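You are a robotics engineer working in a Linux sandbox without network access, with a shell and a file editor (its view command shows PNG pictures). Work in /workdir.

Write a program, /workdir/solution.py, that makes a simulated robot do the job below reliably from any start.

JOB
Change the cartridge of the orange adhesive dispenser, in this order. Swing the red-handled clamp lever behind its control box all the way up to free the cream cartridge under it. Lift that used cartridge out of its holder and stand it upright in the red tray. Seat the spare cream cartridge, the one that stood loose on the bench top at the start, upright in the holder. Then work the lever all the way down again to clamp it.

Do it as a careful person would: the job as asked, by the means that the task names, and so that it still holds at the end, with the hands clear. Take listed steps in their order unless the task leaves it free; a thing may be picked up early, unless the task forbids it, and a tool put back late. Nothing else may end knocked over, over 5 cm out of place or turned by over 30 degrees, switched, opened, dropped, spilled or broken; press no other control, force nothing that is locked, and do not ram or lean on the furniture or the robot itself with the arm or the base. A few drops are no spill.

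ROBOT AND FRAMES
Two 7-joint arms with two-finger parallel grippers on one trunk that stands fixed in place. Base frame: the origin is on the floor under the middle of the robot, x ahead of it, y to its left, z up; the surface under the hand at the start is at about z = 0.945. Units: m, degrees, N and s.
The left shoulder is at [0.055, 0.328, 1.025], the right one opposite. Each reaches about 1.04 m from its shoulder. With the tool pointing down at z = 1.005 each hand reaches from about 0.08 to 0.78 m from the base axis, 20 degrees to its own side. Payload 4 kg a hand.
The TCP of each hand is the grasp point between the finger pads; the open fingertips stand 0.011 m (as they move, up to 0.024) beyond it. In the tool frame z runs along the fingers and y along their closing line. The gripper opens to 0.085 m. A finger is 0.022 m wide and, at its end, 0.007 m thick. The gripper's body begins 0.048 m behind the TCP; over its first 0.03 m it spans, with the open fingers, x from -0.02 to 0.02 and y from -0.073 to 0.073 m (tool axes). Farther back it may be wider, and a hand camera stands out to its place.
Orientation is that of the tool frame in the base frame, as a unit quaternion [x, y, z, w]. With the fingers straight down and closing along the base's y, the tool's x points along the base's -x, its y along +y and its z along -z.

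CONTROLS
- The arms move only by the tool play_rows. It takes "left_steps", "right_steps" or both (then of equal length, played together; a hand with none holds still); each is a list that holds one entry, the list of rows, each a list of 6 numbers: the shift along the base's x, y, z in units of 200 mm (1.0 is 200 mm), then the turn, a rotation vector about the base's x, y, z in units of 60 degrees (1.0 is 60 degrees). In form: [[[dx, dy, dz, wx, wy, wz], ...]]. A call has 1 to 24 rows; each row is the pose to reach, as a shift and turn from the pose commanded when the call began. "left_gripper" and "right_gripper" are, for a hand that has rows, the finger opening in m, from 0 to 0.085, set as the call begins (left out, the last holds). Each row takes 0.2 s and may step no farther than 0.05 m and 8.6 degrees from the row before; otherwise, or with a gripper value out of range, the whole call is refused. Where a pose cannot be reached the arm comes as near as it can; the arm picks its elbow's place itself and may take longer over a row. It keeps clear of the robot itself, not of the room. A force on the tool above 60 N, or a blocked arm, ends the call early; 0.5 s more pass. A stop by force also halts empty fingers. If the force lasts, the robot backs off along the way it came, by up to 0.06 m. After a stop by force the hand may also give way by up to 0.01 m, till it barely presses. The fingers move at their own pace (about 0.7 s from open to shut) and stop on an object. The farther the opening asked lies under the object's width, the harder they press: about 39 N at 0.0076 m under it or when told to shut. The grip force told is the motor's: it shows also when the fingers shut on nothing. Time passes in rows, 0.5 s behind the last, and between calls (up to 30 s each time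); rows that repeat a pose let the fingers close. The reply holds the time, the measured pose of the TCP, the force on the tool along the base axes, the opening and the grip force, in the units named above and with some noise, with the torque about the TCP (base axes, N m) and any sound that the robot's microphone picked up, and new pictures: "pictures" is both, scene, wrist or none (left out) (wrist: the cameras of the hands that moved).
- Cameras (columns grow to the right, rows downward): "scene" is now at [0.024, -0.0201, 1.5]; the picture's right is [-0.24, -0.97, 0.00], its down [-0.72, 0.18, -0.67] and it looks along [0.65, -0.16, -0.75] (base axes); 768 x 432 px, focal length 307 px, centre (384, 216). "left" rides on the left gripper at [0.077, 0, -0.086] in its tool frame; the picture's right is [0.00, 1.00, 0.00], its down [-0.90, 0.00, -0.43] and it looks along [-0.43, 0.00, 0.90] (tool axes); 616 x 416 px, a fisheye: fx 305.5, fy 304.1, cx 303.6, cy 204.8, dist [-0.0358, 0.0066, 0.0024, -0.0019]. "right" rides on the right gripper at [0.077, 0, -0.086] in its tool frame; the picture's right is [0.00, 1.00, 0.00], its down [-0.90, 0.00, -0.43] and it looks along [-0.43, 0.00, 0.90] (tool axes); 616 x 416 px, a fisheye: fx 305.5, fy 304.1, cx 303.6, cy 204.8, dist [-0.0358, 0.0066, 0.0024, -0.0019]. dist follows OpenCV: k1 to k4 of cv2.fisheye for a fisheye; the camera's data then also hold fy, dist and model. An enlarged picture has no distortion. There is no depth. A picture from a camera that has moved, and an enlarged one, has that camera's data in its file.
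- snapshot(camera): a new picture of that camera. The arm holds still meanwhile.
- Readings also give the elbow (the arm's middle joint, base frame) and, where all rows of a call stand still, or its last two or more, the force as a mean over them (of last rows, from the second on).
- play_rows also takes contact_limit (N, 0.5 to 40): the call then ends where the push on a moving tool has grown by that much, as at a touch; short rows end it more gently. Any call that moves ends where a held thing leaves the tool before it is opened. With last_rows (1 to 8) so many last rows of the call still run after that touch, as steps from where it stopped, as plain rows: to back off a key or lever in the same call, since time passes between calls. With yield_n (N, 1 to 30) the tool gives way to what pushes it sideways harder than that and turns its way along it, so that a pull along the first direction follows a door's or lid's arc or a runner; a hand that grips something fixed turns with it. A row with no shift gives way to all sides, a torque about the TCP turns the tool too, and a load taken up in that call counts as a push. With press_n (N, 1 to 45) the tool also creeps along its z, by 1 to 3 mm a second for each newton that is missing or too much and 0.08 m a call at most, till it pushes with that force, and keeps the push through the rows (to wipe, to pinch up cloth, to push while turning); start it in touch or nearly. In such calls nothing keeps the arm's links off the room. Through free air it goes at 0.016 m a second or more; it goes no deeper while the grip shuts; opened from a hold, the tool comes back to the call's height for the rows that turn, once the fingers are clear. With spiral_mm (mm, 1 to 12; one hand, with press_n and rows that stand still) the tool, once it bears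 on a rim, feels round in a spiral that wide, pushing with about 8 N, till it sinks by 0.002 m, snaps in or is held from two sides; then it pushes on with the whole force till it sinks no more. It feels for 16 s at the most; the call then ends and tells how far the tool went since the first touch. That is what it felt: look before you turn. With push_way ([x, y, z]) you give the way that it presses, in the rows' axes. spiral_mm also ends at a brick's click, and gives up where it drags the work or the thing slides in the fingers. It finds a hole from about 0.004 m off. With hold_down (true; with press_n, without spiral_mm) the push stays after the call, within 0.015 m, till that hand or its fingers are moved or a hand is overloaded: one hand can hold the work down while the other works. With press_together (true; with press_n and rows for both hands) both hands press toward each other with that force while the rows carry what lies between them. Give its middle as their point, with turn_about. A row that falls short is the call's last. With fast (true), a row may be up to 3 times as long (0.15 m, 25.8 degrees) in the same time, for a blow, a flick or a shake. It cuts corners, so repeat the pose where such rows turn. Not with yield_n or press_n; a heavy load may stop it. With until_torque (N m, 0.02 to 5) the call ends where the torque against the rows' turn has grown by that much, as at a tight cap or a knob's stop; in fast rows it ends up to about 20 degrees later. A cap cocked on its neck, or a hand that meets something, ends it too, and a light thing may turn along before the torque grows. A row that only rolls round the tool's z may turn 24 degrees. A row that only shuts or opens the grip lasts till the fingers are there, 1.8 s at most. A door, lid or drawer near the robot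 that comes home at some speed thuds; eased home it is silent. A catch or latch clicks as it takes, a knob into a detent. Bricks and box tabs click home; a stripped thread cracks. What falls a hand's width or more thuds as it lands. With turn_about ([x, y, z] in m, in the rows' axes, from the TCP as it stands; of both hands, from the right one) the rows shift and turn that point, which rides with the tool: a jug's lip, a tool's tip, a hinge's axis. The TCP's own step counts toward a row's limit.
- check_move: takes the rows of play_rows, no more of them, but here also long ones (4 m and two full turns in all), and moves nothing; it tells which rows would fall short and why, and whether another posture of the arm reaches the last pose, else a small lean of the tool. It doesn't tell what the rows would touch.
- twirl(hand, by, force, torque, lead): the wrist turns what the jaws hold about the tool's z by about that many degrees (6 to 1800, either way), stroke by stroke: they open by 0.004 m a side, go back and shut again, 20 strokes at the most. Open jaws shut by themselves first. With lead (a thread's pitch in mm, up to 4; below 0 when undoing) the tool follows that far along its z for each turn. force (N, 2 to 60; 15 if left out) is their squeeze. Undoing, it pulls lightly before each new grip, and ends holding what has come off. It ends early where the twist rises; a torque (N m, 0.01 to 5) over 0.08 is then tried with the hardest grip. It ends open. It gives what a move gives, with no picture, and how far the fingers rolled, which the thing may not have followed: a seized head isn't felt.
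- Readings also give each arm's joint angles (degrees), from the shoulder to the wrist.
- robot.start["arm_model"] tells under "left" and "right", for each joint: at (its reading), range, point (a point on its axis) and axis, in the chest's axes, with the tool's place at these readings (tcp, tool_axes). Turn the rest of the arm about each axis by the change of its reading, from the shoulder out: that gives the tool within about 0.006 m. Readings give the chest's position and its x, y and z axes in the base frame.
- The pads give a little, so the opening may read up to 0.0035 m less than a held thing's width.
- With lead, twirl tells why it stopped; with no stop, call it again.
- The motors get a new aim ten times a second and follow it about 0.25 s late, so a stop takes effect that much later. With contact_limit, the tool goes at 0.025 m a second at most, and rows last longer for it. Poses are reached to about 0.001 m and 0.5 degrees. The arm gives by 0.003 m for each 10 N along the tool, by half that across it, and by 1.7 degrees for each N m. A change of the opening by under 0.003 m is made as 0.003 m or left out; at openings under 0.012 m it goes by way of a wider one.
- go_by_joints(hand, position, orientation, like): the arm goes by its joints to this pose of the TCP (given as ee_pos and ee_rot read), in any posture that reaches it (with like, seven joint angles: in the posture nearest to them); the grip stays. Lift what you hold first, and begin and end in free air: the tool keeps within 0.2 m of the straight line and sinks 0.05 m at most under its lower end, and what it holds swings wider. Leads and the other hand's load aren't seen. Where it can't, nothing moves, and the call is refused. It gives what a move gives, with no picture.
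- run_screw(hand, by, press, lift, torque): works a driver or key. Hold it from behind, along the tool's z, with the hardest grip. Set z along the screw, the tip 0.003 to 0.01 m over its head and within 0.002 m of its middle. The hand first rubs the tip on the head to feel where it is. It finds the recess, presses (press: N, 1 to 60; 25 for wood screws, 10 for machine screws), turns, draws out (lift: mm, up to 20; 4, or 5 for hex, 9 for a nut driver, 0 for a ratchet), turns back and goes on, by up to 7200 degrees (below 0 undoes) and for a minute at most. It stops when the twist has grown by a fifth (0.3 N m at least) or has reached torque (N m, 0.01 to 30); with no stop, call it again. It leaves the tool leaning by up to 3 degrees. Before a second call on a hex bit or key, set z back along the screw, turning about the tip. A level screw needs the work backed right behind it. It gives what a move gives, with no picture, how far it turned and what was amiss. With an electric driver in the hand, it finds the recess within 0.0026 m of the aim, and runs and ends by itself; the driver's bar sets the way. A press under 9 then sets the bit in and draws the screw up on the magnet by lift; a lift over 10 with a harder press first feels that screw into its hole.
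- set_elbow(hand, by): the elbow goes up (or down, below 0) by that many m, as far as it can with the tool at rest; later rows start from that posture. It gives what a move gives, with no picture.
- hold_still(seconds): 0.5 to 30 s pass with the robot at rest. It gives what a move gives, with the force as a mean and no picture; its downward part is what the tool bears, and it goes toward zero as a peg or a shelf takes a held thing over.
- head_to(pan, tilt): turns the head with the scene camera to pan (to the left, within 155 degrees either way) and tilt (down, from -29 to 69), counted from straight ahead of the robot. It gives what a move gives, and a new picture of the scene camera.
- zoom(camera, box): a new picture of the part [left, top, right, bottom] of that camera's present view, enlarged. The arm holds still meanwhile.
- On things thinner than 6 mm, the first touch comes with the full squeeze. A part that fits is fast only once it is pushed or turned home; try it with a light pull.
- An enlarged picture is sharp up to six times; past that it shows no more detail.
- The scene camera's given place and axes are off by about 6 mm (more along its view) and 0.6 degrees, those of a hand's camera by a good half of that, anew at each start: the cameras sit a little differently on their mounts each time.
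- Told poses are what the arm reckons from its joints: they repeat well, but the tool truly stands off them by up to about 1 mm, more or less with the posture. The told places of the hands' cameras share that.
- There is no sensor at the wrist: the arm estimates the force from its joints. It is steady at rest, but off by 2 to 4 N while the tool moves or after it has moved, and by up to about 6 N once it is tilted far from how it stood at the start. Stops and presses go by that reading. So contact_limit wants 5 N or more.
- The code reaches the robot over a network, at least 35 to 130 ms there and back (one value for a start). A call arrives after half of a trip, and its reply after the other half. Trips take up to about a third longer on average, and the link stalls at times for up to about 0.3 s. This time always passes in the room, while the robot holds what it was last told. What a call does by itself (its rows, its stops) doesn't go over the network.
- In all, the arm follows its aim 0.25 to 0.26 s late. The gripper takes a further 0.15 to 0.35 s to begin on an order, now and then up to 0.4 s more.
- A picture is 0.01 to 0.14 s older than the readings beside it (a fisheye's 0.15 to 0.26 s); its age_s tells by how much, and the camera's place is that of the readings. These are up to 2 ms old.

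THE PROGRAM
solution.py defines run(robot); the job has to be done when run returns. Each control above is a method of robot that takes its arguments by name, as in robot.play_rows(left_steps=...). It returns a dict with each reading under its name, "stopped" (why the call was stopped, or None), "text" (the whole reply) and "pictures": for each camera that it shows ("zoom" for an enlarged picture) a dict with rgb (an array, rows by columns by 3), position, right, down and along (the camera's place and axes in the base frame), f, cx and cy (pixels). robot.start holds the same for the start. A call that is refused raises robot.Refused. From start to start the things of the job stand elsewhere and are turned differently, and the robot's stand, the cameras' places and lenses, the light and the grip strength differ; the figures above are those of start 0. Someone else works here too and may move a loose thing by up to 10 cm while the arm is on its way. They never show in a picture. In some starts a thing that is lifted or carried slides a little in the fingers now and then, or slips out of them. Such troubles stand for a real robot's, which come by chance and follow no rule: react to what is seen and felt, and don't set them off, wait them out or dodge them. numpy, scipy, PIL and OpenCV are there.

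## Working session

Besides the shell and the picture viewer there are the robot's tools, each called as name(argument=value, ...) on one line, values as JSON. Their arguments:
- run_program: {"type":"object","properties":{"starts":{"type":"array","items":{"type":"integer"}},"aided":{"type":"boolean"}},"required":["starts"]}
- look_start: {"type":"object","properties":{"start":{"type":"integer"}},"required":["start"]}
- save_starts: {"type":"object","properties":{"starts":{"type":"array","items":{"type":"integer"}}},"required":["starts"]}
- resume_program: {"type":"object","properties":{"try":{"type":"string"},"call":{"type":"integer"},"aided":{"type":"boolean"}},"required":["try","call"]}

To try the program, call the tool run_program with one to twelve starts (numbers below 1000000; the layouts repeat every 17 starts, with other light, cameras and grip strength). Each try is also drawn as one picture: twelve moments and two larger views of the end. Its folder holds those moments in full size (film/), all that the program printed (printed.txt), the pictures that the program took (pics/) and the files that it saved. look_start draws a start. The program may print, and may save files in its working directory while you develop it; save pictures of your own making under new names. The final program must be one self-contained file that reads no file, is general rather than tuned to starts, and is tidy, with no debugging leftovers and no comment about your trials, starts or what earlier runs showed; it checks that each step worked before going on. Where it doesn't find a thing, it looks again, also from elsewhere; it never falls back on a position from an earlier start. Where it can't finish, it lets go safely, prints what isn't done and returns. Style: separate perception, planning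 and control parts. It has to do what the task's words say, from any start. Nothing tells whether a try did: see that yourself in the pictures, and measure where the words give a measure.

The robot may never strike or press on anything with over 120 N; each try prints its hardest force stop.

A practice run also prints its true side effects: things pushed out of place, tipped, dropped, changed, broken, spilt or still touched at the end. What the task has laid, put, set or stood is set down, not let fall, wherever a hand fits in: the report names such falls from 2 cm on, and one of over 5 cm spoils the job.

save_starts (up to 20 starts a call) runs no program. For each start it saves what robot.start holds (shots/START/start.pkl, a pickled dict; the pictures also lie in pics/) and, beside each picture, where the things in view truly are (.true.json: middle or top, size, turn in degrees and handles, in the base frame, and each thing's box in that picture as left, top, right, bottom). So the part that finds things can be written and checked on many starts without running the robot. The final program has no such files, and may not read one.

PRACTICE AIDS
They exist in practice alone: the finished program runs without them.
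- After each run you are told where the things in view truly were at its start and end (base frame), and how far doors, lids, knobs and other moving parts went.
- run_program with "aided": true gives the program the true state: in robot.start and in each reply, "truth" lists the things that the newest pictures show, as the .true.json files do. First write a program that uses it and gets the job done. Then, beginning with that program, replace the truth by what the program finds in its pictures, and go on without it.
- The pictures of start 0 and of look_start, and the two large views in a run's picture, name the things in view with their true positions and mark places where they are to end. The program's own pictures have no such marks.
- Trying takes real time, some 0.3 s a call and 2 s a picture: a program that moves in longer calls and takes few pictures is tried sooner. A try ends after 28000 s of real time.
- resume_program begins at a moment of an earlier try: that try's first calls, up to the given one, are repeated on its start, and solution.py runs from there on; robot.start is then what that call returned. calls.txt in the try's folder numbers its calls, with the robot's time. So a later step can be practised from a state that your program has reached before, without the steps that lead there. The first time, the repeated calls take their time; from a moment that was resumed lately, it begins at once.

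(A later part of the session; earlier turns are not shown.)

```bash
cd /workdir; cat src/c_perception.py; cat dev/sum.sh dev/show.sh dev/build.py
```

```text
# ======================================================================================
# Perception
# ======================================================================================

Fit = namedtuple("Fit", "value support points")


def ramp(values, zero, one):
    return np.clip((values - zero) / (one - zero), 0, 1)


def colour_maps(rgb):
    """How much each pixel looks like the red parts, a cartridge's cap, and its pale body."""
    red, green, blue = np.moveaxis(np.maximum(rgb, 1), -1, 0)
    depth, hue = 1 - blue / red, (green - blue) / np.maximum(red - blue, 1)
    vivid = ramp(depth, 0.35, 0.5) * ramp(red, 30, 55)
    cap = (vivid * ramp(hue, 0.14, 0.22) * ramp(hue, 0.46, 0.38) > 0.5).astype(np.uint8)
    cap = cv2.morphologyEx(ndimage.binary_opening(cap, np.ones((2, 2))).astype(np.uint8), cv2.MORPH_CLOSE, np.ones((7, 7)))
    return {"red": vivid * ramp(hue, 0.22, 0.14),
            "cap": cv2.blur(ndimage.binary_fill_holes(cap).astype(np.float32), (3, 3)),
            "pale": ramp(green / red, 1.16, 1.06) * ramp(depth, -0.06, 0.04) * ramp(depth, 0.55, 0.42) * ramp(red, 50, 80)}


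def sample(image, pixels):
    """The image's values at fractional pixel positions."""
    flat = pixels.reshape(-1, 2).astype(np.float32)
    rows = np.resize(flat, (max(1, -(-len(flat) // 1024)), 1024, 2))
    values = cv2.remap(image, rows, None, cv2.INTER_LINEAR, borderMode=cv2.BORDER_REPLICATE)
    return values.reshape(-1, *image.shape[2:])[:len(flat)].reshape(pixels.shape[:-1] + image.shape[2:])


class View:
    """A picture of the hand camera, with the camera's pose and what is known to block its sight."""

    CELL = 4

    def __init__(self, picture, tool, opening, mount):
        self.rgb = cv2.GaussianBlur(picture["rgb"].astype(np.float32), (0, 0), 0.6)
        self.colours = colour_maps(self.rgb)
        axes = np.column_stack([picture["right"], picture["down"], picture["along"]])
        self.told = Pose(picture["position"], Rotation.from_matrix(axes).as_matrix())
        self.pose, self.tool = self.told.nudged(mount), tool
        self.focal = np.array([picture["f"], picture["fy"]])
        self.centre = np.array([picture["cx"], picture["cy"]]) - 0.5
        self.lens = np.array(picture["dist"])[::-1]
        rows, columns = np.mgrid[0:self.rgb.shape[0]:self.CELL, 0:self.rgb.shape[1]:self.CELL]
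        self.cells = np.stack([columns, rows], axis=-1) + (self.CELL - 1) / 2
        self.depth = np.where(length((self.cells - self.centre) / self.focal) < 1.0, np.inf, 0)
        self.depth = self.behind(placed(fingers(opening) + PALM, tool)).depth

    def bend(self, theta):
        return 1 + theta ** 2 * np.polyval(self.lens, theta ** 2)

    def project(self, points, pose=None):
        local = (pose or self.pose).inverse()(points)
        theta = np.arctan2(length(local[..., :2]), local[..., 2])
        return unit(local[..., :2]) * (theta * self.bend(np.minimum(theta, 1.5)))[..., None] * self.focal + self.centre

    def rays(self, pixels):
        flat = (np.asarray(pixels, float) - self.centre) / self.focal
        theta = radius = length(flat)
        for _ in range(6):
            theta = radius / self.bend(theta)
        return np.concatenate([unit(flat) * np.sin(theta)[..., None], np.cos(theta)[..., None]], axis=-1) @ self.pose.R.T

    def at_height(self, pixels, z):
        rays = self.rays(pixels)
        return self.pose.p + rays * ((z - self.pose.p[2]) / np.minimum(rays[..., 2], -1e-3))[..., None]

    def behind(self, parts):
        """The same view, with whatever lies behind these parts taken as hidden."""
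        view, rays = copy.copy(self), self.rays(self.cells)
        for solid, pose in parts:
            entry = solid.entry(pose.inverse()(self.pose.p), rays @ pose.R)
            view.depth = np.minimum(view.depth, cv2.erode(entry, np.ones((3, 3))))
        return view

    def sees(self, points, pixels):
        size = np.array(self.rgb.shape[1::-1])
        column, row = np.moveaxis(np.clip(pixels, 0, size - 1).astype(int) // self.CELL, -1, 0)
        framed = np.all((pixels > 2) & (pixels < size - 3), axis=-1)
        return framed & (length(points - self.pose.p) < self.depth[row, column] + 0.004)

    def faces(self, point):
        """Whether the point is near enough, and near enough to the middle of the picture, to be seen well."""
        sight = point - self.pose.p
        return length(sight) < 0.65 and angle_between(sight, self.pose.R[:, 2]) < 42

    def pixels_of(self, colour, stride):
        """A sparse set of the pixels that have this colour."""
        return np.argwhere(self.colours[colour][::stride, ::stride] > 0.6)[:, ::-1] * stride


def colour_score(views, probes, positions, R):
    """For a body turned by R at each position, how well its probes (points, colour, weight) show their colours."""
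    total = 0
    for points, colour, weight in probes:
        spots = points @ R.T + positions[:, None]
        shown = count = 0
        for view in views:
            pixels = view.project(spots)
            seen = view.sees(spots, pixels)
            shown, count = shown + (sample(view.colours[colour], pixels) * seen).sum(axis=1), count + seen.sum(axis=1)
        total = total + weight * shown / (count + 0.15 * len(points))
    return total


def best_placements(views, probes, anchor, positions, rotations, count=1, spacing=0.02):
    """The best distinct poses among all rotations with the anchor point put at any of the positions."""
    if not len(positions):
        return []
    scores = np.array([colour_score(views, probes, positions - R @ anchor, R) for R in rotations])
    top, found = scores.max(axis=0), []
    while len(found) < count and top.max() > 0.3:
        i = top.argmax()
        R = rotations[scores[:, i].argmax()]
        found.append(Pose(positions[i] - R @ anchor, R))
        top[length(positions - positions[i]) < spacing] = 0
    return found


def visible_edges(view, parts):
    """For each part, the edge points in sight, their pixels, outward normals and outline flags.

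    The normals are longer than a pixel for near points, where a small error shows as a large one.
    """
    for solid, pose in parts:
        sight = unit(pose.inverse()(view.pose.p) - solid.edge_points)
        facing = np.array([np.sum(sight * solid.normals_a, axis=1), np.sum(sight * solid.normals_b, axis=1)])
        outline = (facing[0] > 0) != (facing[1] > 0)
        chosen = np.flatnonzero(outline | (solid.sharp & (facing.min(axis=0) > 0.15)))
        points = pose(solid.edge_points[chosen])
        pixels, rays = view.project(points), points - view.pose.p
        seen = view.sees(points, pixels)
        for other, where in parts:
            if other is not solid:
                seen &= other.entry(where.inverse()(view.pose.p), rays @ where.R) > 1
        chosen, pixels = chosen[seen], pixels[seen]
        ahead = view.project(pose(solid.edge_points[chosen] + 1e-4 * solid.edge_ways[chosen]))
        normals = unit(ahead - pixels)[:, ::-1] * [1, -1]
        normals *= np.where(np.sum(normals * (pixels - view.project(pose(solid.middle))), axis=1) < 0, -1, 1)[:, None]
        yield solid.edge_points[chosen], pixels, normals * np.clip(0.22 / length(rays[seen]), 1, 3)[:, None], outline[chosen]


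def edge_peaks(view, pixels, normals, outline, colour, reach):
    """Offsets and strengths (0 to 1) of the picture's edges along each normal."""
    steps = np.arange(-reach - 1, reach + 1.01, 0.5)
    line = pixels[:, None] + steps[:, None] * normals[:, None]
    along = (normals[:, ::-1] * [1, -1])[:, None]
    profile = sum(sample(view.rgb, line + side * along) for side in (-1.5, 0, 1.5)) / 3
    slope = length(profile[:, 2:] - profile[:, :-2]) / (ndimage.maximum_filter1d(length(profile), 13)[:, 1:-1] + 40)
    before, middle, after = slope[:, :-2], slope[:, 1:-1], slope[:, 2:]
    peak = (middle >= before) & (middle > after)
    offsets = steps[2:-2] + peak * 0.25 * (before - after) / np.minimum(before - 2 * middle + after, -1e-9)
    strength = peak * ramp(middle, 0.012, 0.06)
    if colour:
        inside, outside = (sample(view.colours[colour], line[:, 2:-2] + side * normals[:, None]) for side in (-2, 2))
        strength = strength * (0.15 + 0.85 * inside) * (1 - 0.6 * outside * outline[:, None])
    return offsets, strength * np.where(outline, 1, 0.6)[:, None]


def fit_edges(views, parts_at, spread, reaches=(8, 5, 3, 2), mount=None):
    """Finds the parameters for which the model's edges fall on those of the pictures.

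    parts_at turns parameters into placed solids, and spread tells how far from zero each may be.
    Given a mount, six more parameters correct how the camera sits on the hand.
    """
    own = len(spread)
    spread = np.array([*spread, *([0.003] * 3 + [0.35] * 3 if mount is not None else [])])
    x = np.concatenate([np.zeros(own), mount if mount is not None else []])
    support, count = 0.0, 0
    for reach in reaches:
        trials = [x, *(x + np.diag(spread) * 1e-3)]
        models = [parts_at(trial[:own]) for trial in trials]
        rows = []
        for view in views:
            cameras = [view.pose if mount is None else view.told.nudged(trial[own:]) for trial in trials]
            view.pose = cameras[0]
            for k, (points, pixels, normals, outline) in enumerate(visible_edges(view, models[0])):
                if len(points):
                    gauge = 1e3 * normals / length(normals)[:, None] ** 2
                    slopes = [np.sum((view.project(model[k][1](points), camera) - pixels) * gauge, axis=1)
                              for model, camera in zip(models[1:], cameras[1:])]
                    peaks = edge_peaks(view, pixels, normals, outline, models[0][k][0].colour, reach)
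                    rows.append((np.transpose(slopes), *peaks, outline))
        if not rows:
            return Fit(x, 0.0, 0)
        slopes, offsets, strength, outline = (np.concatenate(column) for column in zip(*rows))
        step = np.zeros(len(x))
        for width in np.geomspace(reach / 2, max(0.6, reach / 5), 10):
            near = strength * np.exp(-0.5 * ((offsets - (slopes @ step)[:, None]) / width) ** 2)
            share = near / (near.sum(axis=1, keepdims=True) + 0.2) / (8 * width)
            step = np.linalg.solve(slopes.T @ (slopes * share.sum(axis=1)[:, None]) + np.eye(len(x)),
                                   slopes.T @ (share * offsets).sum(axis=1) - x / spread)
        x = x + step * spread
        met = (ramp(strength, 0.1, 0.4) * (np.abs(offsets - (slopes @ step)[:, None]) < 1.2)).max(axis=1)
        support, count = float(np.average(met, weights=np.where(outline, 1, 0.6))), len(met)
    return Fit(x, support, count)


def fit_pose(views, solids, guess, spread, about=np.zeros(3), reaches=(8, 5, 3, 2)):
    """Refines a body's pose; spread is for shifts along and turns about its axes, 0 to hold one."""
    free = np.flatnonzero(spread)

    def pose_at(x):
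        return guess.shifted(guess.R @ about).nudged(x @ np.eye(6)[free]) @ Pose(-about)

    fit = fit_edges(views, lambda x: placed(solids, pose_at(x)), np.array(spread)[free], reaches)
    return fit._replace(value=pose_at(fit.value))


def spots_of(views, colour, heights, stride):
    """The points at these heights that have the colour in the views that show them."""
    spots = np.vstack([view.at_height(view.pixels_of(colour, stride), z) for view in views for z in heights])
    spots = np.unique(np.round(spots / 0.005), axis=0) * 0.005
    return spots[colour_score(views, [(np.zeros((1, 3)), colour, 1)], spots, np.eye(3)) > 0.6]


STATION_PROBES = [(PIVOT + HANDLE_MIDDLE + grid((-0.007, 0, 0.007), np.linspace(-0.03, 0.03, 7), [0]), "red", 1),
                  (PIVOT + HANDLE_MIDDLE + np.vstack([grid((-0.016, 0.016), (-0.02, 0, 0.02), [0]),
                                                      grid((-0.004, 0, 0.004), (-0.04, 0.04), [0])]), "red", -1),
                  (grid([-0.028], (-0.02, 0, 0.02), (0.1, 0.11, 0.12)), "pale", 0.5)]


def fit_station(views, guess, mount):
    """The pose of the clamped, loaded dispenser and the camera's mounting error, fitted together."""
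    def pose_at(x):
        return guess.nudged([*x[:3], 0, 0, x[3]])

    def parts_at(x):
        return placed(HOLDER + CARTRIDGE, pose_at(x)) + placed(LEVER, lever_pose(pose_at(x), 0))

    fit = fit_edges(views, parts_at, [0.015, 0.015, 0.015, 4], (12, 8, 5, 3, 3, 2), mount)
    return fit._replace(value=(pose_at(fit.value), fit.value[4:]))


def find_station(views):
    """The dispenser's pose, starting from the red handle of its lever; None if it is not in the views."""
    spots = spots_of(views, "red", np.arange(0.95, 1.17, 0.008), 4)
    yaws = [turn(Z, yaw) for yaw in range(-40, 41, 8)]
    for guess in best_placements(views, STATION_PROBES, PIVOT + HANDLE_MIDDLE, spots, yaws, count=5):
        fit = fit_station([view.behind(placed(CONTROL_BOX, guess)) for view in views], guess, np.zeros(6))
        if fit.support > 0.55 and fit.points > 200:
            return fit.value[0]
    return None


def lever_angle(view, station):
    """The lever's angle, or None if its handle cannot be made out."""
    angles = np.arange(-6, LEVER_UP + 7)
    handle = HANDLE_MIDDLE + grid((-0.005, 0.005), np.linspace(-0.025, 0.025, 5), (-0.005, 0.005))
    levers = [lever_pose(station, angle) for angle in angles]
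    rough = angles[np.argmax([colour_score([view], [(handle, "red", 1)], lever.p[None], lever.R)[0] for lever in levers])]
    fit = fit_edges([view], lambda x: placed(LEVER, lever_pose(station, rough + x[0])), [5], (12, 6, 3, 2))
    return rough + fit.value[0] if fit.support > 0.4 and fit.points > 20 else None


def rectangle(half_x, half_y, z):
    return np.vstack([grid(np.linspace(-half_x, half_x, 9), (-half_y, half_y), [z]),
                      grid((-half_x, half_x), np.linspace(-half_y, half_y, 7), [z])])


TRAY_PROBES = [(rectangle(0.088, 0.058, TRAY_RIM), "red", 1),
               (rectangle(0.108, 0.078, TRAY_RIM), "red", -0.7)]


def fit_tray(views, guess):
    fit = fit_pose(views, [TRAY], guess, [0.015, 0.015, 0, 0, 0, 8], reaches=(12, 8, 4, 3))
    return fit.value if fit.support > 0.5 and fit.points > 60 else None


def find_tray(views, bench):
    """The tray's pose on the bench, or None."""
    red = np.vstack([view.at_height(view.pixels_of("red", 6), bench + TRAY_RIM / 2) for view in views])
    cells = np.unique(np.round(red[length(red[:, :2]) < 1.0] / 0.012), axis=0)
    middles = np.unique((cells[:, None] + grid((-4, 0, 4), (-4, 0, 4), [0])).reshape(-1, 3), axis=0) * 0.012
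    middles[:, 2] = bench
    yaws = [turn(Z, yaw) for yaw in range(-90, 90, 10)]
    guesses = best_placements(views, TRAY_PROBES, np.zeros(3), middles, yaws, count=3)
    return next(filter(None, (fit_tray(views, guess) for guess in guesses)), None)


def rings(radius, heights):
    return np.array([turn(Z, angle) @ [radius, 0, z] for angle in range(0, 360, 60) for z in heights])


CARTRIDGE_PROBES = [(rings(0.024, (0.008, 0.05, 0.095, 0.12)), "pale", 0.7), (rings(0.009, [CAP_MIDDLE[2]]), "cap", 0.3)]
ON_ITS_FOOT = [0.01, 0.01, 0.002, 0, 0, 15]
ANY_WAY = [0.01, 0.01, 0.01, 10, 10, 15]


def fit_cartridge(views, guess, spread):
    """The best fit from the guess turned about its axis, or None if no cartridge is there."""
    fit = max((fit_pose(views, CARTRIDGE, guess @ Pose(R=turn(Z, roll)), spread, CARTRIDGE_MIDDLE, (12, 8, 5, 3, 2))
               for roll in (0, -30, 30)), key=lambda fit: fit.support)
    coloured = colour_score(views, CARTRIDGE_PROBES[:1], fit.value.p[None], fit.value.R)[0] > 0.4
    return fit if fit.support > 0.5 and fit.points > 80 and coloured else None


def apart(one, other):
    """The distance between the middles of two cartridges."""
    return length(one(CARTRIDGE_MIDDLE) - other(CARTRIDGE_MIDDLE))


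def find_cartridges(views, bench, fixtures, standing):
    """The poses of the cartridges in the views, clearest first: of those that stand on the bench, or of all."""
    if standing:
        heights, axes = [bench + CAP_MIDDLE[2]], [np.eye(3)]
    else:
        heights = bench + np.arange(0.02, 0.34, 0.008)
        axes = [turn(Z, heading) @ turn(Y, tilt) for tilt in range(0, 136, 15)
                for heading in np.linspace(0, 360, 1 + round(23 * np.sin(np.radians(tilt))), endpoint=False)]
    spots = spots_of(views, "cap", heights, 3)
    spots = spots[(clearance(spots, fixtures) > 0.004) & (length(spots[:, :2]) < 1.0)]
    guesses = best_placements(views, CARTRIDGE_PROBES, CAP_MIDDLE, spots, axes, count=10, spacing=0.025)
    fits = [fit_cartridge(views, Pose([*guess.p[:2], bench]), ON_ITS_FOOT) if standing
            else fit_cartridge(views, guess, ANY_WAY) for guess in guesses]
    found = []
    for pose in (fit.value for fit in sorted(filter(None, fits), key=lambda fit: -fit.support)):
        body = pose(CARTRIDGE[0].edge_points)
        fits_in = body[:, 2].min() > bench - 0.012 and clearance(body, fixtures).min() > -0.012
        if fits_in and all(clearance(body, placed(CARTRIDGE, other)).min() > -0.008 and apart(pose, other) > 0.045
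                           for other in found):
            found.append(upright_if_nearly(pose))
    return found


def upright_if_nearly(pose):
    return Pose(pose.p, swing(pose.R[:, 2], Z) @ pose.R) if pose.tilt < 4 else pose


def find_grip(view, expected):
    """The held cartridge's pose in the tool frame, which may have slid or swung from the expected one; or None."""
    def fit_from(shift, slide, pitch):
        guess = view.tool @ Pose(shift * X, turn(Y, pitch)) @ expected @ Pose(-slide * Z)
        return fit_pose([view], CARTRIDGE, guess, [0.006, 0.006, 0.01, 5, 5, 5], CARTRIDGE_MIDDLE, (10, 6, 4, 2))

    fit = fit_from(0, 0, 0)
    if fit.support < 0.75:
        starts = grid((-0.008, 0, 0.008), (-0.008, 0.008, 0.02), (-20, -10, 0, 10, 20))
        other = max((fit_from(*start) for start in starts), key=lambda fit: fit.support)
        fit = other if other.support > fit.support + 0.08 else fit
    return view.tool.inverse() @ fit.value if fit.support > 0.5 else None


class Scene:
    """What is known about the work place."""

    def __init__(self, station):
        self.station, self.lever, self.tray = station, 0.0, None
        self.cartridges = {"used": station}
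        self.lost = set()

    @property
    def bench(self):
        return self.station.p[2] - SEAT_HEIGHT

    def housings(self):
        return placed([*CONTROL_BOX, *TURNTABLE, CURING_PLATE], self.station)

    def pockets(self):
        return placed(JAWS, self.station) + (placed(TRAY_WALLS, self.tray) if self.tray else [])

    def known_cartridges(self, without=None):
        return [part for name, pose in self.cartridges.items() if name != without and name not in self.lost
                for part in placed(CARTRIDGE, pose)]

    def obstacles(self, without=None):
        return (self.housings() + self.pockets() + self.known_cartridges(without) + placed(TRUNK, Pose())
                + placed([SEAT, POST, *KEEP_OUT], self.station) + placed(LEVER, lever_pose(self.station, self.lever)))

    def in_place(self, name):
        """Whether the used cartridge stands in the tray, or the spare one in the holder."""
        pose = self.cartridges[name]
        if name in self.lost or pose.tilt > 5:
            return False
        if name == "spare":
            return bool(np.all(np.abs(self.station.inverse()(pose.p)) < 0.008))
        foot = self.tray.inverse()(pose.p)
        return bool(np.all(np.abs(foot[:2]) < TRAY_INSIDE - 0.02) and abs(foot[2] - TRAY_FLOOR) < 0.01)

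    def update_tray(self, views):
        """Measures the tray anew, where it was or elsewhere in plain sight; tells whether it was seen."""
        tray = (self.tray and fit_tray(views, self.tray)) or find_tray(views, self.bench)
        seen = tray is not None and any(view.faces(tray.p) for view in views)
        self.tray = tray if seen else self.tray
        return seen

    def new_cartridges(self, views, standing, without=None, besides=()):
        """The cartridges in the views, other than the known ones and those at the poses besides."""
        known = self.known_cartridges(without) + [part for pose in besides for part in placed(CARTRIDGE, pose)]
        views = [view.behind(self.pockets() + known) for view in views]
        return find_cartridges(views, self.bench, self.housings() + known, standing)

    def update_cartridge(self, name, view):
        """Measures a cartridge anew, where it was or standing near by; tells whether it was seen."""
        old, sight = self.cartridges[name], view.behind(self.pockets() + self.known_cartridges(without=name))
        fit = fit_cartridge([sight], old, ON_ITS_FOOT if old.tilt < 1e-3 else ANY_WAY)
        poses = [fit.value] if fit else self.new_cartridges([view], standing=True, without=name)
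        pose = next((pose for pose in poses if apart(pose, old) < 0.13), None)
        if pose:
            self.cartridges[name] = upright_if_nearly(pose)
        return pose is not None

    def identify(self, found):
        """Takes the found cartridges for the lost ones, each for the one that was last nearest to it."""
        pairings = [dict(zip(self.lost, poses)) for poses in itertools.permutations(found, len(self.lost))]
        self.cartridges.update(min(pairings, key=lambda pairing: sum(
            length((pose.p - self.cartridges[name].p)[:2]) for name, pose in pairing.items())))
        self.lost.clear()

#!/bin/bash
# sum.sh run : compact story
grep -E "^(DROP|>>>|pick|put|search|swing|left el|Trace|[A-Za-z]*Error)|identify|new_cart|check:" /workdir/runs/$1/out.txt | sed -n '/^left el/,$p' | sed 's/, /,/g; s/  */ /g; s/array//g; s/right hand would fall short: //' | cut -c1-${2:-170} | uniq
#!/bin/bash
# show.sh run [from-pattern] [lines]
f=/workdir/runs/$1/out.txt
if [ -n "$2" ]; then n=$(grep -n -m1 -E "$2" $f | cut -d: -f1); n=$((n>${4:-4}?n-${4:-4}:1)); else n=1; fi
tail -n +$n $f | head -n ${3:-60} | sed 's/, /,/g; s/  */ /g; s/array//g; s/ q\[[^]]*\]//; s/stopped in row/stop/; s/(right hand): the force on the tool changed.*//' | cut -c1-230
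import glob,sys
src=''.join(open(f).read() for f in sorted(glob.glob('/workdir/src/[a-y]_*.py'))).rstrip()+'\n'
open('/workdir/dev/sol.py','w').write(src)
if len(sys.argv)>1:
    extra=''.join(open('/workdir/dev/'+a).read() for a in sys.argv[1:] if a!='final')
    open('/workdir/solution.py','w').write(src+extra)
```

```bash
cd /workdir/dev; python build.py dbg.py; tail -5 ../solution.py; for r in 011_start34 011_start36 011_start46; do echo == $r; ./sum.sh $r 150 | head -40; done
```

```text
_run=run
def run(robot):
    try: _run(_Spy(robot))
    except Exception: traceback.print_exc(file=_OUT); builtins.print(traceback.format_exc()[-600:])
    finally: pickle.dump(_LOG,open('log.pkl','wb')); open('out.txt','w').write(_OUT.getvalue())
== 011_start34
left elbow [-0.0518,0.5079,1.3887]
swing_lever 100
pick used
put used
DROP used [ 0.477 -0.022 1.186]
>>> Setback: the cartridge slipped out of the fingers.
search
 new_cartridges [(([ 0.311,-0.031, 0.888]),92)] 2.0s 
 new_cartridges [(([ 0.311,-0.031, 0.888]),91)] 3.2s 
 identify None 0.0s {'used': ([0.3112,-0.031,0.888],91,41),'spare': ([0.3632,-0.1633,0.934],0,44)}
pick used
>>> Setback: the hand finds no clear way.
pick used
>>> Setback: the hand finds no clear way.
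pick used
>>> Setback: the hand finds no clear way.
pick used
>>> Setback: the hand finds no clear way.
pick used
>>> Setback: the hand finds no clear way.
pick used
>>> Setback: the hand finds no clear way.
pick used
>>> Setback: the hand finds no clear way.
pick used
>>> Setback: the hand finds no clear way.
pick used
>>> Setback: the hand finds no clear way.
pick used
>>> Setback: the hand finds no clear way.
pick used
>>> Setback: the hand finds no clear way.
pick used
>>> Setback: the hand finds no clear way.
pick used
>>> Setback: the hand finds no clear way.
pick used
>>> Setback: the hand finds no clear way.
pick used
>>> Setback: the hand finds no clear way.
== 011_start36
left elbow [-0.055,0.5069,1.389]
swing_lever 100
pick used
put used
DROP used [ 0.645 -0.069 1.188]
>>> Setback: the cartridge slipped out of the fingers.
search
 new_cartridges [(([0.717,0.038,0.949]),89)] 1.0s 
 new_cartridges [(([0.711,0.037,0.955]),90)] 2.2s 
 identify None 0.0s {'used': ([0.711,0.0366,0.9546],90,164),'spare': ([0.4129,-0.1488,0.934],0,-22)}
pick used
put used
>>> Setback: the hand finds no clear way.
search
 new_cartridges [(([0.714,0.038,0.946]),90)] 0.7s 
 new_cartridges [(([0.712,0.038,0.948]),90)] 1.4s 
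 identify None 0.0s {'used': ([0.7118,0.0381,0.9481],90,-75),'spare': ([0.4131,-0.1489,0.9339],0,-22)}
pick used
>>> Setback: the fingers did not get round the used cartridge.
pick used
put used
>>> Setback: the hand finds no clear way.
DROP used [ 0.7 -0.009 0.96 ]
search
 new_cartridges [(([0.72 ,0.046,0.945]),89)] 0.6s 
 new_cartridges [(([0.716,0.045,0.948]),90)] 1.1s 
 identify None 0.0s {'used': ([0.7165,0.0451,0.9479],90,-131),'spare': ([0.4134,-0.1489,0.9336],0,-22)}
pick used
>>> Setback: the fingers did not get round the used cartridge.
pick used
put used
 check: row 12,13,14,15,16,17,18,19 (row 12: joint 6 at its end (1 is at the shoulder); short by 0.016 m and 8.0 degrees; another posture of the arm r
 check: row 11,12,13,14,15,16,17,18,19 (row 11: joint 6 at its end (1 is at the shoulder); short by 0.01 m and 5.0 degrees; another posture of the arm
 check: row 10,11,12,13,14,15,16,17,18,19 (row 10: joint 6 at its end (1 is at the shoulder); short by 0.013 m and 6.0 degrees; another posture of the
 check: row 14,15,16,17,18 (row 14: joint 6 at its end (1 is at the shoulder); short by 0.022 m and 11.0 degrees; another posture of the arm reaches t
 check: row 13,14,15,16,17,18 (row 13: joint 6 at its end (1 is at the shoulder); short by 0.023 m and 11.0 degrees; another posture of the arm reache
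 check: row 12,13,14,15,16,17,18,19 (row 12: joint 6 at its end (1 is at the shoulder); short by 0.025 m and 12.0 degrees; another posture of the arm 
>>> Setback: the hand finds no clear way.
 check: row 13,14,15,16,17,18,19,20 (row 13: joint 6 at its end (1 is at the shoulder); short by 0.016 m and 8.0 degrees; another posture of the arm r
 check: row 12,13,14,15,16,17,18,19,20 (row 12: joint 6 at its end (1 is at the shoulder); short by 0.01 m and 5.0 degrees; another posture of the arm
== 011_start46
left elbow [-0.0531,0.506,1.3899]
swing_lever 100
pick used
put used
DROP used [ 0.57 -0.01 1.204]
>>> Setback: the cartridge slipped out of the fingers.
search
 new_cartridges [(([0.555,0.109,0.979]),134)] 1.2s 
 new_cartridges [(([0.515,0.113,0.965]),86)] 3.1s 
 identify None 0.0s {'used': ([0.5151,0.113,0.9649],86,-8),'spare': ([0.2508,-0.1152,0.9373],0,14)}
pick used
 new_cartridges [] 0.0s 
put used
 check: row 7 (row 7: joint 6 at its end (1 is at the shoulder); short by 0.036 m and 10.0 degrees; another posture of the arm reaches the last pose)
 check: row 6,7 (row 6: joint 6 at its end (1 is at the shoulder); short by 0.011 m and 3.0 degrees; another posture of the arm reaches the last pose)
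 check: row 7,8,9 (row 7: joint 6 at its end (1 is at the shoulder); short by 0.024 m and 7.0 degrees; another posture of the arm reaches the last pos
DROP used [0.337 0.064 1.187]
>>> Setback: the cartridge slipped out of the fingers.
 check: row 1,2,3 (row 1: joint 6 at its end (1 is at the shoulder); short by 0.016 m and 0.0 degrees; another posture of the arm reaches the last pos
 check: row 1,2,3 (row 1: joint 6 at its end (1 is at the shoulder); short by 0.018 m and 1.0 degrees; another posture of the arm reaches the last pos
 check: row 1,2,3,4 (row 1: joint 6 at its end (1 is at the shoulder); short by 0.004 m and 1.0 degrees; another posture of the arm reaches the last p
 check: row 1,2 (row 1: joint 6 at its end (1 is at the shoulder); short by 0.016 m and 0.0 degrees; no clear posture reaches the last pose from here;
 check: row 1,2,3,4 (row 1: joint 6 at its end (1 is at the shoulder); short by 0.016 m and 0.0 degrees; no clear posture reaches the last pose from h
 check: row 1,2,3,4 (row 1: joint 6 at its end (1 is at the shoulder); short by 0.018 m and 1.0 degrees; no clear posture reaches the last pose from h
search
 check: row 1,2,3,4 (row 1: joint 6 at its end (1 is at the shoulder); short by 0.037 m and 1.0 degrees; another posture of the arm reaches the last p
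 check: row 1,2,3,4,5 (row 1: joint 6 at its end (1 is at the shoulder); short by 0.047 m and 1.0 degrees; another posture of the arm reaches the last
 check: row 1,2,3,4,5,6,7,8,9,10 (row 1: joint 6 at its end (1 is at the shoulder); short by 0.036 m and 0.0 degrees; another posture of the arm reach
 check: row 1,2,3 (row 1: joint 6 at its end (1 is at the shoulder); short by 0.037 m and 1.0 degrees; another posture of the arm reaches the last pos
 check: row 1,2,3,4 (row 1: joint 6 at its end (1 is at the shoulder); short by 0.047 m and 1.0 degrees; another posture of the arm reaches the last p
 check: row 1,2,3,4,5,6 (row 1: joint 6 at its end (1 is at the shoulder); short by 0.036 m and 0.0 degrees; another posture of the arm reaches the la
 check: row 1,2,3 (row 1: joint 6 at its end (1 is at the shoulder); short by 0.037 m and 1.0 degrees; another posture of the arm reaches the last pos
 check: row 1,2,3 (row 1: joint 6 at its end (1 is at the shoulder); short by 0.047 m and 1.0 degrees; another posture of the arm reaches the last pos
 check: row 1,2,3,4,5,6 (row 1: joint 6 at its end (1 is at the shoulder); short by 0.036 m and 0.0 degrees; another posture of the arm reaches the la
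 check: row 1,2,3 (row 1: joint 6 at its end (1 is at the shoulder); short by 0.029 m and 1.0 degrees; another posture of the arm reaches the last pos
 check: row 1,2,3 (row 1: joint 6 at its end (1 is at the shoulder); short by 0.037 m and 1.0 degrees; another posture of the arm reaches the last pos
 check: row 1,2,3,4 (row 1: joint 6 at its end (1 is at the shoulder); short by 0.047 m and 1.0 degrees; another posture of the arm reaches the last p
 check: row 1,2,3 (row 1: joint 6 at its end (1 is at the shoulder); short by 0.029 m and 1.0 degrees; another posture of the arm reaches the last pos
 check: row 1,2,3 (row 1: joint 6 at its end (1 is at the shoulder); short by 0.041 m and 0.0 degrees; another posture of the arm reaches the last pos
 check: row 1,2,3 (row 1: joint 6 at its end (1 is at the shoulder); short by 0.048 m and 1.0 degrees; another posture of the arm reaches the last pos
```

run_program(starts=[51,63,52,53,54,55])

```text
start 51: the program ran to its end; ended at 206 s after 138 calls; force stops 0; side effects: none; picture: runs/012_start51/film.png
truly, at the start (base frame, m): adhesive coupling lever middle [0.644, -0.133, 1.05], turned to 100.1 degrees (shut 0.0, open 103.0); adhesive cartridge middle [0.66, -0.12, 0.953], turned -90.0 degrees; hold tray top [0.264, 0.093, 0.864], turned -167.0 degrees; adhesive cartridge middle [0.363, -0.163, 0.932], turned 44.0 degrees; adhesive holder top [0.66, -0.12, 0.88], turned -90.0 degrees; curing plate heat dial middle [0.309, -0.38, 0.902], turned to -0.0 degrees (shut 0.0, open 180.0); adhesive dispenser dose button middle [0.42, -0.175, 0.915], slid to -0.0 (shut 0.0, open 0.005); adhesive dispenser power switch middle [0.419, -0.095, 0.908], turned to 90.0 degrees (shut 0.0, open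 90.0); pleating machine crank middle [0.53, 0.615, 1.026], turned to 0.0 degrees (shut 0.0, open 360.0); parts tray middle [0.264, 0.093, 0.88], turned -167.0 degrees; adhesive turntable middle [0.56, 0.07, 0.929], turned to 0.0 degrees (shut 0.0, open 360.0); pleating roller middle [0.53, 0.63, 0.938], turned to 0.0 degrees (shut 0.0, open 360.0); pleating roller carriage middle [0.53, 0.63, 0.938], slid to -0.0 (shut 0.0, open 0.012); filter end cap middle [0.29, -0.649, 0.867], turned 90.0 degrees; pleat pack middle [0.491, -0.691, 0.915], turned 90.0 degrees
truly, at the end (base frame, m): adhesive coupling lever middle [0.644, -0.133, 1.05], turned to 100.1 degrees (shut 0.0, open 103.0); adhesive cartridge middle [0.264, 0.094, 0.936], turned -67.0 degrees; hold tray top [0.264, 0.093, 0.864], turned -167.0 degrees; adhesive cartridge middle [0.66, -0.12, 0.952], turned 0.0 degrees; adhesive holder top [0.66, -0.12, 0.88], turned -90.0 degrees; adhesive dispenser dose button middle [0.42, -0.175, 0.915], slid to -0.0 (shut 0.0, open 0.005); adhesive dispenser power switch middle [0.419, -0.095, 0.908], turned to 90.0 degrees (shut 0.0, open 90.0); curing plate heat dial middle [0.309, -0.38, 0.902], turned to -0.0 degrees (shut 0.0, open 180.0)
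truly, parts that move: adhesive coupling lever turns from 0 (shut) to 103 (open) degrees: 100.1 at the start, -0 to 100.1 on the way, 100.1 at the end; curing plate heat dial turns from 0 (shut) to 180 (open) degrees: -0 at the start, -0 to -0 on the way, -0 at the end; adhesive dispenser dose button slides from 0 (shut) to 5 (open) mm: -0 at the start, -0 to -0 on the way, -0 at the end; adhesive dispenser power switch turns from 0 (shut) to 90 (open) degrees: 90 at the start, 90 to 90 on the way, 90 at the end; pleating machine crank turns from 0 (shut) to 360 (open) degrees: 0 at the start, 0 to 0 on the way, 0 at the end; adhesive turntable turns from 0 (shut) to 360 (open) degrees: 0 at the start, 0 to 0 on the way, 0 at the end; pleating roller turns from 0 (shut) to 360 (open) degrees: 0 at the start, 0 to 0 on the way, 0 at the end; pleating roller carriage slides from 0 (shut) to 12 (open) mm: -0 at the start, -0 to -0 on the way, -0 at the end
Setback: the robot refused (it found no way there; nothing moved).
The cartridge is changed and clamped.

start 63: the program ran to its end; ended at 216 s after 137 calls; force stops 0; side effects: none; picture: runs/012_start63/film.png
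truly, at the start (base frame, m): adhesive coupling lever middle [0.644, -0.083, 1.05], turned to 100.1 degrees (shut 0.0, open 103.0); adhesive cartridge middle [0.66, -0.07, 0.953], turned -90.0 degrees; hold tray top [0.254, 0.292, 0.864], turned -87.0 degrees; adhesive cartridge middle [0.252, -0.114, 0.932], turned 14.0 degrees; adhesive holder top [0.66, -0.07, 0.88], turned -90.0 degrees; curing plate heat dial middle [0.309, -0.33, 0.902], turned to -0.0 degrees (shut 0.0, open 180.0); parts tray middle [0.254, 0.292, 0.88], turned -87.0 degrees; adhesive dispenser dose button middle [0.42, -0.125, 0.915], slid to -0.0 (shut 0.0, open 0.005); adhesive turntable middle [0.56, 0.12, 0.929], turned to 0.0 degrees (shut 0.0, open 360.0); adhesive dispenser power switch middle [0.419, -0.045, 0.908], turned to 90.0 degrees (shut 0.0, open 90.0); pleating machine crank middle [0.53, 0.665, 1.026], turned to 0.0 degrees (shut 0.0, open 360.0); pleat pack middle [0.491, -0.641, 0.915], turned 90.0 degrees; filter end cap middle [0.255, -0.64, 0.867], turned 90.0 degrees; pleating roller carriage middle [0.53, 0.68, 0.938], slid to -0.0 (shut 0.0, open 0.012); pleating roller middle [0.53, 0.68, 0.938], turned to 0.0 degrees (shut 0.0, open 360.0)
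truly, at the end (base frame, m): adhesive coupling lever middle [0.644, -0.083, 1.05], turned to 100.1 degrees (shut 0.0, open 103.0); adhesive cartridge middle [0.254, 0.292, 0.936], turned -57.0 degrees; hold tray top [0.254, 0.292, 0.864], turned -87.0 degrees; adhesive cartridge middle [0.66, -0.07, 0.952], turned 0.0 degrees; adhesive holder top [0.66, -0.07, 0.88], turned -90.0 degrees; adhesive dispenser dose button middle [0.42, -0.125, 0.915], slid to -0.0 (shut 0.0, open 0.005); curing plate heat dial middle [0.309, -0.33, 0.902], turned to -0.0 degrees (shut 0.0, open 180.0); adhesive dispenser power switch middle [0.419, -0.045, 0.908], turned to 90.0 degrees (shut 0.0, open 90.0)
truly, parts that move: adhesive coupling lever turns from 0 (shut) to 103 (open) degrees: 100.1 at the start, -0 to 100.1 on the way, 100.1 at the end; curing plate heat dial turns from 0 (shut) to 180 (open) degrees: -0 at the start, -0 to -0 on the way, -0 at the end; adhesive dispenser dose button slides from 0 (shut) to 5 (open) mm: -0 at the start, -0 to -0 on the way, -0 at the end; adhesive turntable turns from 0 (shut) to 360 (open) degrees: 0 at the start, 0 to 0 on the way, 0 at the end; adhesive dispenser power switch turns from 0 (shut) to 90 (open) degrees: 90 at the start, 90 to 90 on the way, 90 at the end; pleating machine crank turns from 0 (shut) to 360 (open) degrees: 0 at the start, 0 to 0 on the way, 0 at the end; pleating roller carriage slides from 0 (shut) to 12 (open) mm: -0 at the start, -0 to -0 on the way, -0 at the end; pleating roller turns from 0 (shut) to 360 (open) degrees: 0 at the start, 0 to 0 on the way, 0 at the end
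The cartridge is changed and clamped.

start 52: the program ran to its end; ended at 212 s after 134 calls; force stops 0; side effects: none; picture: runs/012_start52/film.png
truly, at the start (base frame, m): adhesive coupling lever middle [0.644, -0.083, 1.05], turned to 100.1 degrees (shut 0.0, open 103.0); adhesive cartridge middle [0.66, -0.07, 0.953], turned -90.0 degrees; hold tray top [0.376, 0.28, 0.864], turned 160.0 degrees; adhesive cartridge middle [0.215, -0.108, 0.932], turned 39.0 degrees; adhesive holder top [0.66, -0.07, 0.88], turned -90.0 degrees; curing plate heat dial middle [0.309, -0.33, 0.902], turned to -0.0 degrees (shut 0.0, open 180.0); parts tray middle [0.376, 0.28, 0.88], turned 160.0 degrees; adhesive dispenser dose button middle [0.42, -0.125, 0.915], slid to -0.0 (shut 0.0, open 0.005); adhesive turntable middle [0.56, 0.12, 0.929], turned to 0.0 degrees (shut 0.0, open 360.0); adhesive dispenser power switch middle [0.419, -0.045, 0.908], turned to 90.0 degrees (shut 0.0, open 90.0); pleating machine crank middle [0.53, 0.665, 1.026], turned to 0.0 degrees (shut 0.0, open 360.0); pleat pack middle [0.491, -0.641, 0.915], turned 90.0 degrees; pleating roller carriage middle [0.53, 0.68, 0.938], slid to -0.0 (shut 0.0, open 0.012); pleating roller middle [0.53, 0.68, 0.938], turned to 0.0 degrees (shut 0.0, open 360.0); filter end cap middle [0.238, -0.64, 0.867], turned 90.0 degrees
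truly, at the end (base frame, m): adhesive coupling lever middle [0.644, -0.083, 1.05], turned to 100.1 degrees (shut 0.0, open 103.0); adhesive cartridge middle [0.376, 0.281, 0.936], turned -70.0 degrees; hold tray top [0.376, 0.28, 0.864], turned 160.0 degrees; adhesive cartridge middle [0.661, -0.069, 0.952], turned 0.0 degrees; adhesive holder top [0.66, -0.07, 0.88], turned -90.0 degrees; adhesive dispenser dose button middle [0.42, -0.125, 0.915], slid to -0.0 (shut 0.0, open 0.005); curing plate heat dial middle [0.309, -0.33, 0.902], turned to -0.0 degrees (shut 0.0, open 180.0); adhesive dispenser power switch middle [0.419, -0.045, 0.908], turned to 90.0 degrees (shut 0.0, open 90.0)
truly, parts that move: adhesive coupling lever turns from 0 (shut) to 103 (open) degrees: 100.1 at the start, -0 to 100.1 on the way, 100.1 at the end; curing plate heat dial turns from 0 (shut) to 180 (open) degrees: -0 at the start, -0 to -0 on the way, -0 at the end; adhesive dispenser dose button slides from 0 (shut) to 5 (open) mm: -0 at the start, -0 to -0 on the way, -0 at the end; adhesive turntable turns from 0 (shut) to 360 (open) degrees: 0 at the start, 0 to 0 on the way, 0 at the end; adhesive dispenser power switch turns from 0 (shut) to 90 (open) degrees: 90 at the start, 90 to 90 on the way, 90 at the end; pleating machine crank turns from 0 (shut) to 360 (open) degrees: 0 at the start, 0 to 0 on the way, 0 at the end; pleating roller carriage slides from 0 (shut) to 12 (open) mm: -0 at the start, -0 to -0 on the way, -0 at the end; pleating roller turns from 0 (shut) to 360 (open) degrees: 0 at the start, 0 to 0 on the way, 0 at the end
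The cartridge is changed and clamped.

start 53: the program ran to its end; ended at 1391 s after 747 calls; force stops 0; side effects: none; picture: runs/012_start53/film.png
truly, at the start (base frame, m): adhesive coupling lever middle [0.694, -0.083, 1.05], turned to 100.1 degrees (shut 0.0, open 103.0); adhesive cartridge middle [0.71, -0.07, 0.953], turned -90.0 degrees; hold tray top [0.319, 0.179, 0.864], turned -154.0 degrees; adhesive cartridge middle [0.414, -0.148, 0.932], turned -112.0 degrees; adhesive holder top [0.71, -0.07, 0.88], turned -90.0 degrees; curing plate heat dial middle [0.359, -0.33, 0.902], turned to -0.0 degrees (shut 0.0, open 180.0); parts tray middle [0.319, 0.179, 0.88], turned -154.0 degrees; adhesive dispenser dose button middle [0.47, -0.125, 0.915], slid to -0.0 (shut 0.0, open 0.005); adhesive dispenser power switch middle [0.469, -0.045, 0.908], turned to 90.0 degrees (shut 0.0, open 90.0); adhesive turntable middle [0.61, 0.12, 0.929], turned to 0.0 degrees (shut 0.0, open 360.0); pleating machine crank middle [0.58, 0.665, 1.026], turned to 0.0 degrees (shut 0.0, open 360.0); pleat pack middle [0.541, -0.641, 0.915], turned 90.0 degrees; filter end cap middle [0.288, -0.64, 0.867], turned 90.0 degrees; pleating roller middle [0.58, 0.68, 0.938], turned to 0.0 degrees (shut 0.0, open 360.0); pleating roller carriage middle [0.58, 0.68, 0.938], slid to -0.0 (shut 0.0, open 0.012)
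truly, at the end (base frame, m): adhesive coupling lever middle [0.797, -0.083, 1.146], turned to -0.0 degrees (shut 0.0, open 103.0); adhesive cartridge middle [0.319, 0.178, 0.936], turned -74.0 degrees; hold tray top [0.319, 0.179, 0.864], turned -154.0 degrees; adhesive cartridge middle [0.617, -0.06, 0.932], turned -87.0 degrees; adhesive holder top [0.71, -0.07, 0.88], turned -90.0 degrees; curing plate heat dial middle [0.359, -0.33, 0.902], turned to -0.0 degrees (shut 0.0, open 180.0); adhesive dispenser dose button middle [0.47, -0.125, 0.915], slid to -0.0 (shut 0.0, open 0.005); adhesive dispenser power switch middle [0.469, -0.045, 0.908], turned to 90.0 degrees (shut 0.0, open 90.0)
truly, parts that move: adhesive coupling lever turns from 0 (shut) to 103 (open) degrees: 100.1 at the start, -0 to 100.1 on the way, -0 at the end; curing plate heat dial turns from 0 (shut) to 180 (open) degrees: -0 at the start, -0 to -0 on the way, -0 at the end; adhesive dispenser dose button slides from 0 (shut) to 5 (open) mm: -0 at the start, -0 to -0 on the way, -0 at the end; adhesive dispenser power switch turns from 0 (shut) to 90 (open) degrees: 90 at the start, 90 to 90 on the way, 90 at the end; adhesive turntable turns from 0 (shut) to 360 (open) degrees: 0 at the start, 0 to 0 on the way, 0 at the end; pleating machine crank turns from 0 (shut) to 360 (open) degrees: 0 at the start, 0 to 0 on the way, 0 at the end; pleating roller turns from 0 (shut) to 360 (open) degrees: 0 at the start, 0 to 0 on the way, 0 at the end; pleating roller carriage slides from 0 (shut) to 12 (open) mm: -0 at the start, -0 to -0 on the way, -0 at the end
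Setback: the cartridge slipped out of the fingers.
Setback: the fingers did not get round the spare cartridge.
Setback: the hand finds no clear way.
Setback: the fingers did not get round the spare cartridge.
Setback: the hand finds no clear way.
Setback: the fingers did not get round the spare cartridge.
Setback: the fingers did not get round the spare cartridge.
Setback: the hand finds no clear way.
Setback: the fingers did not get round the spare cartridge.
Setback: the hand finds no clear way.
Setback: the fingers did not get round the spare cartridge.
Setback: the cartridge slipped out of the fingers.
Setback: the fingers did not get round the spare cartridge.
Setback: the hand finds no clear way.
Setback: the fingers did not get round the spare cartridge.
Setback: the hand finds no clear way.
Setback: the fingers did not get round the spare cartridge.
Setback: the hand finds no clear way.
Stopped: there were too many setbacks.
Not done: seat the spare cartridge; clamp it.

start 54: the program ran to its end; ended at 207 s after 136 calls; force stops 0; side effects: none; picture: runs/012_start54/film.png
truly, at the start (base frame, m): adhesive coupling lever middle [0.644, -0.083, 1.05], turned to 100.1 degrees (shut 0.0, open 103.0); adhesive cartridge middle [0.66, -0.07, 0.953], turned -90.0 degrees; hold tray top [0.262, 0.067, 0.864], turned -134.0 degrees; adhesive cartridge middle [0.343, -0.167, 0.932], turned 173.0 degrees; adhesive holder top [0.66, -0.07, 0.88], turned -90.0 degrees; curing plate heat dial middle [0.309, -0.33, 0.902], turned to -0.0 degrees (shut 0.0, open 180.0); adhesive dispenser dose button middle [0.42, -0.125, 0.915], slid to -0.0 (shut 0.0, open 0.005); adhesive turntable middle [0.56, 0.12, 0.929], turned to 0.0 degrees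 (shut 0.0, open 360.0); adhesive dispenser power switch middle [0.419, -0.045, 0.908], turned to 90.0 degrees (shut 0.0, open 90.0); pleating machine crank middle [0.53, 0.665, 1.026], turned to 0.0 degrees (shut 0.0, open 360.0); filter end cap middle [0.29, -0.604, 0.867], turned 90.0 degrees; parts tray middle [0.262, 0.067, 0.88], turned -134.0 degrees; pleat pack middle [0.491, -0.641, 0.915], turned 90.0 degrees; pleating roller middle [0.53, 0.68, 0.938], turned to 0.0 degrees (shut 0.0, open 360.0); pleating roller carriage middle [0.53, 0.68, 0.938], slid to -0.0 (shut 0.0, open 0.012)
truly, at the end (base frame, m): adhesive coupling lever middle [0.644, -0.083, 1.05], turned to 100.1 degrees (shut 0.0, open 103.0); adhesive cartridge middle [0.263, 0.068, 0.936], turned -74.0 degrees; hold tray top [0.262, 0.067, 0.864], turned -134.0 degrees; adhesive cartridge middle [0.66, -0.071, 0.952], turned 180.0 degrees; adhesive holder top [0.66, -0.07, 0.88], turned -90.0 degrees; adhesive dispenser dose button middle [0.42, -0.125, 0.915], slid to -0.0 (shut 0.0, open 0.005); curing plate heat dial middle [0.309, -0.33, 0.902], turned to -0.0 degrees (shut 0.0, open 180.0); adhesive dispenser power switch middle [0.419, -0.045, 0.908], turned to 90.0 degrees (shut 0.0, open 90.0)
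truly, parts that move: adhesive coupling lever turns from 0 (shut) to 103 (open) degrees: 100.1 at the start, -0 to 100.1 on the way, 100.1 at the end; curing plate heat dial turns from 0 (shut) to 180 (open) degrees: -0 at the start, -0 to -0 on the way, -0 at the end; adhesive dispenser dose button slides from 0 (shut) to 5 (open) mm: -0 at the start, -0 to -0 on the way, -0 at the end; adhesive turntable turns from 0 (shut) to 360 (open) degrees: 0 at the start, 0 to 0 on the way, 0 at the end; adhesive dispenser power switch turns from 0 (shut) to 90 (open) degrees: 90 at the start, 90 to 90 on the way, 90 at the end; pleating machine crank turns from 0 (shut) to 360 (open) degrees: 0 at the start, 0 to 0 on the way, 0 at the end; pleating roller turns from 0 (shut) to 360 (open) degrees: 0 at the start, 0 to 0 on the way, 0 at the end; pleating roller carriage slides from 0 (shut) to 12 (open) mm: -0 at the start, -0 to -0 on the way, -0 at the end
The cartridge is changed and clamped.

start 55: the program ran to its end; ended at 191 s after 133 calls; force stops 0; side effects: none; picture: runs/012_start55/film.png
truly, at the start (base frame, m): adhesive coupling lever middle [0.644, -0.183, 1.05], turned to 100.1 degrees (shut 0.0, open 103.0); adhesive cartridge middle [0.66, -0.17, 0.953], turned -90.0 degrees; hold tray top [0.338, 0.233, 0.864], turned -161.0 degrees; adhesive cartridge middle [0.238, -0.213, 0.932], turned -43.0 degrees; adhesive holder top [0.66, -0.17, 0.88], turned -90.0 degrees; adhesive dispenser dose button middle [0.42, -0.225, 0.915], slid to -0.0 (shut 0.0, open 0.005); curing plate heat dial middle [0.309, -0.43, 0.902], turned to -0.0 degrees (shut 0.0, open 180.0); parts tray middle [0.338, 0.233, 0.88], turned -161.0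 degrees; adhesive dispenser power switch middle [0.419, -0.145, 0.908], turned to 90.0 degrees (shut 0.0, open 90.0); pleating machine crank middle [0.53, 0.565, 1.026], turned to 0.0 degrees (shut 0.0, open 360.0); pleating roller middle [0.53, 0.58, 0.938], turned to 0.0 degrees (shut 0.0, open 360.0); pleating roller carriage middle [0.53, 0.58, 0.938], slid to -0.0 (shut 0.0, open 0.012); adhesive turntable middle [0.56, 0.02, 0.929], turned to 0.0 degrees (shut 0.0, open 360.0); filter paper reel middle [0.74, 0.58, 1.15], turned to 0.0 degrees (shut 0.0, open 360.0)
truly, at the end (base frame, m): adhesive coupling lever middle [0.644, -0.183, 1.05], turned to 100.1 degrees (shut 0.0, open 103.0); adhesive cartridge middle [0.338, 0.233, 0.936], turned -71.0 degrees; hold tray top [0.338, 0.233, 0.864], turned -161.0 degrees; adhesive cartridge middle [0.66, -0.17, 0.952], turned 0.0 degrees; adhesive holder top [0.66, -0.17, 0.88], turned -90.0 degrees; adhesive dispenser dose button middle [0.42, -0.225, 0.915], slid to -0.0 (shut 0.0, open 0.005); adhesive dispenser power switch middle [0.419, -0.145, 0.908], turned to 90.0 degrees (shut 0.0, open 90.0); curing plate heat dial middle [0.309, -0.43, 0.902], turned to -0.0 degrees (shut 0.0, open 180.0); adhesive turntable middle [0.56, 0.02, 0.929], turned to 0.0 degrees (shut 0.0, open 360.0)
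truly, parts that move: adhesive coupling lever turns from 0 (shut) to 103 (open) degrees: 100.1 at the start, -0 to 100.1 on the way, 100.1 at the end; adhesive dispenser dose button slides from 0 (shut) to 5 (open) mm: -0 at the start, -0 to -0 on the way, -0 at the end; curing plate heat dial turns from 0 (shut) to 180 (open) degrees: -0 at the start, -0 to -0 on the way, -0 at the end; adhesive dispenser power switch turns from 0 (shut) to 90 (open) degrees: 90 at the start, 90 to 90 on the way, 90 at the end; pleating machine crank turns from 0 (shut) to 360 (open) degrees: 0 at the start, 0 to 0 on the way, 0 at the end; pleating roller turns from 0 (shut) to 360 (open) degrees: 0 at the start, 0 to 0 on the way, 0 at the end; pleating roller carriage slides from 0 (shut) to 12 (open) mm: -0 at the start, -0 to -0 on the way, -0 at the end; adhesive turntable turns from 0 (shut) to 360 (open) degrees: 0 at the start, 0 to 0 on the way, 0 at the end
The cartridge is changed and clamped.
```

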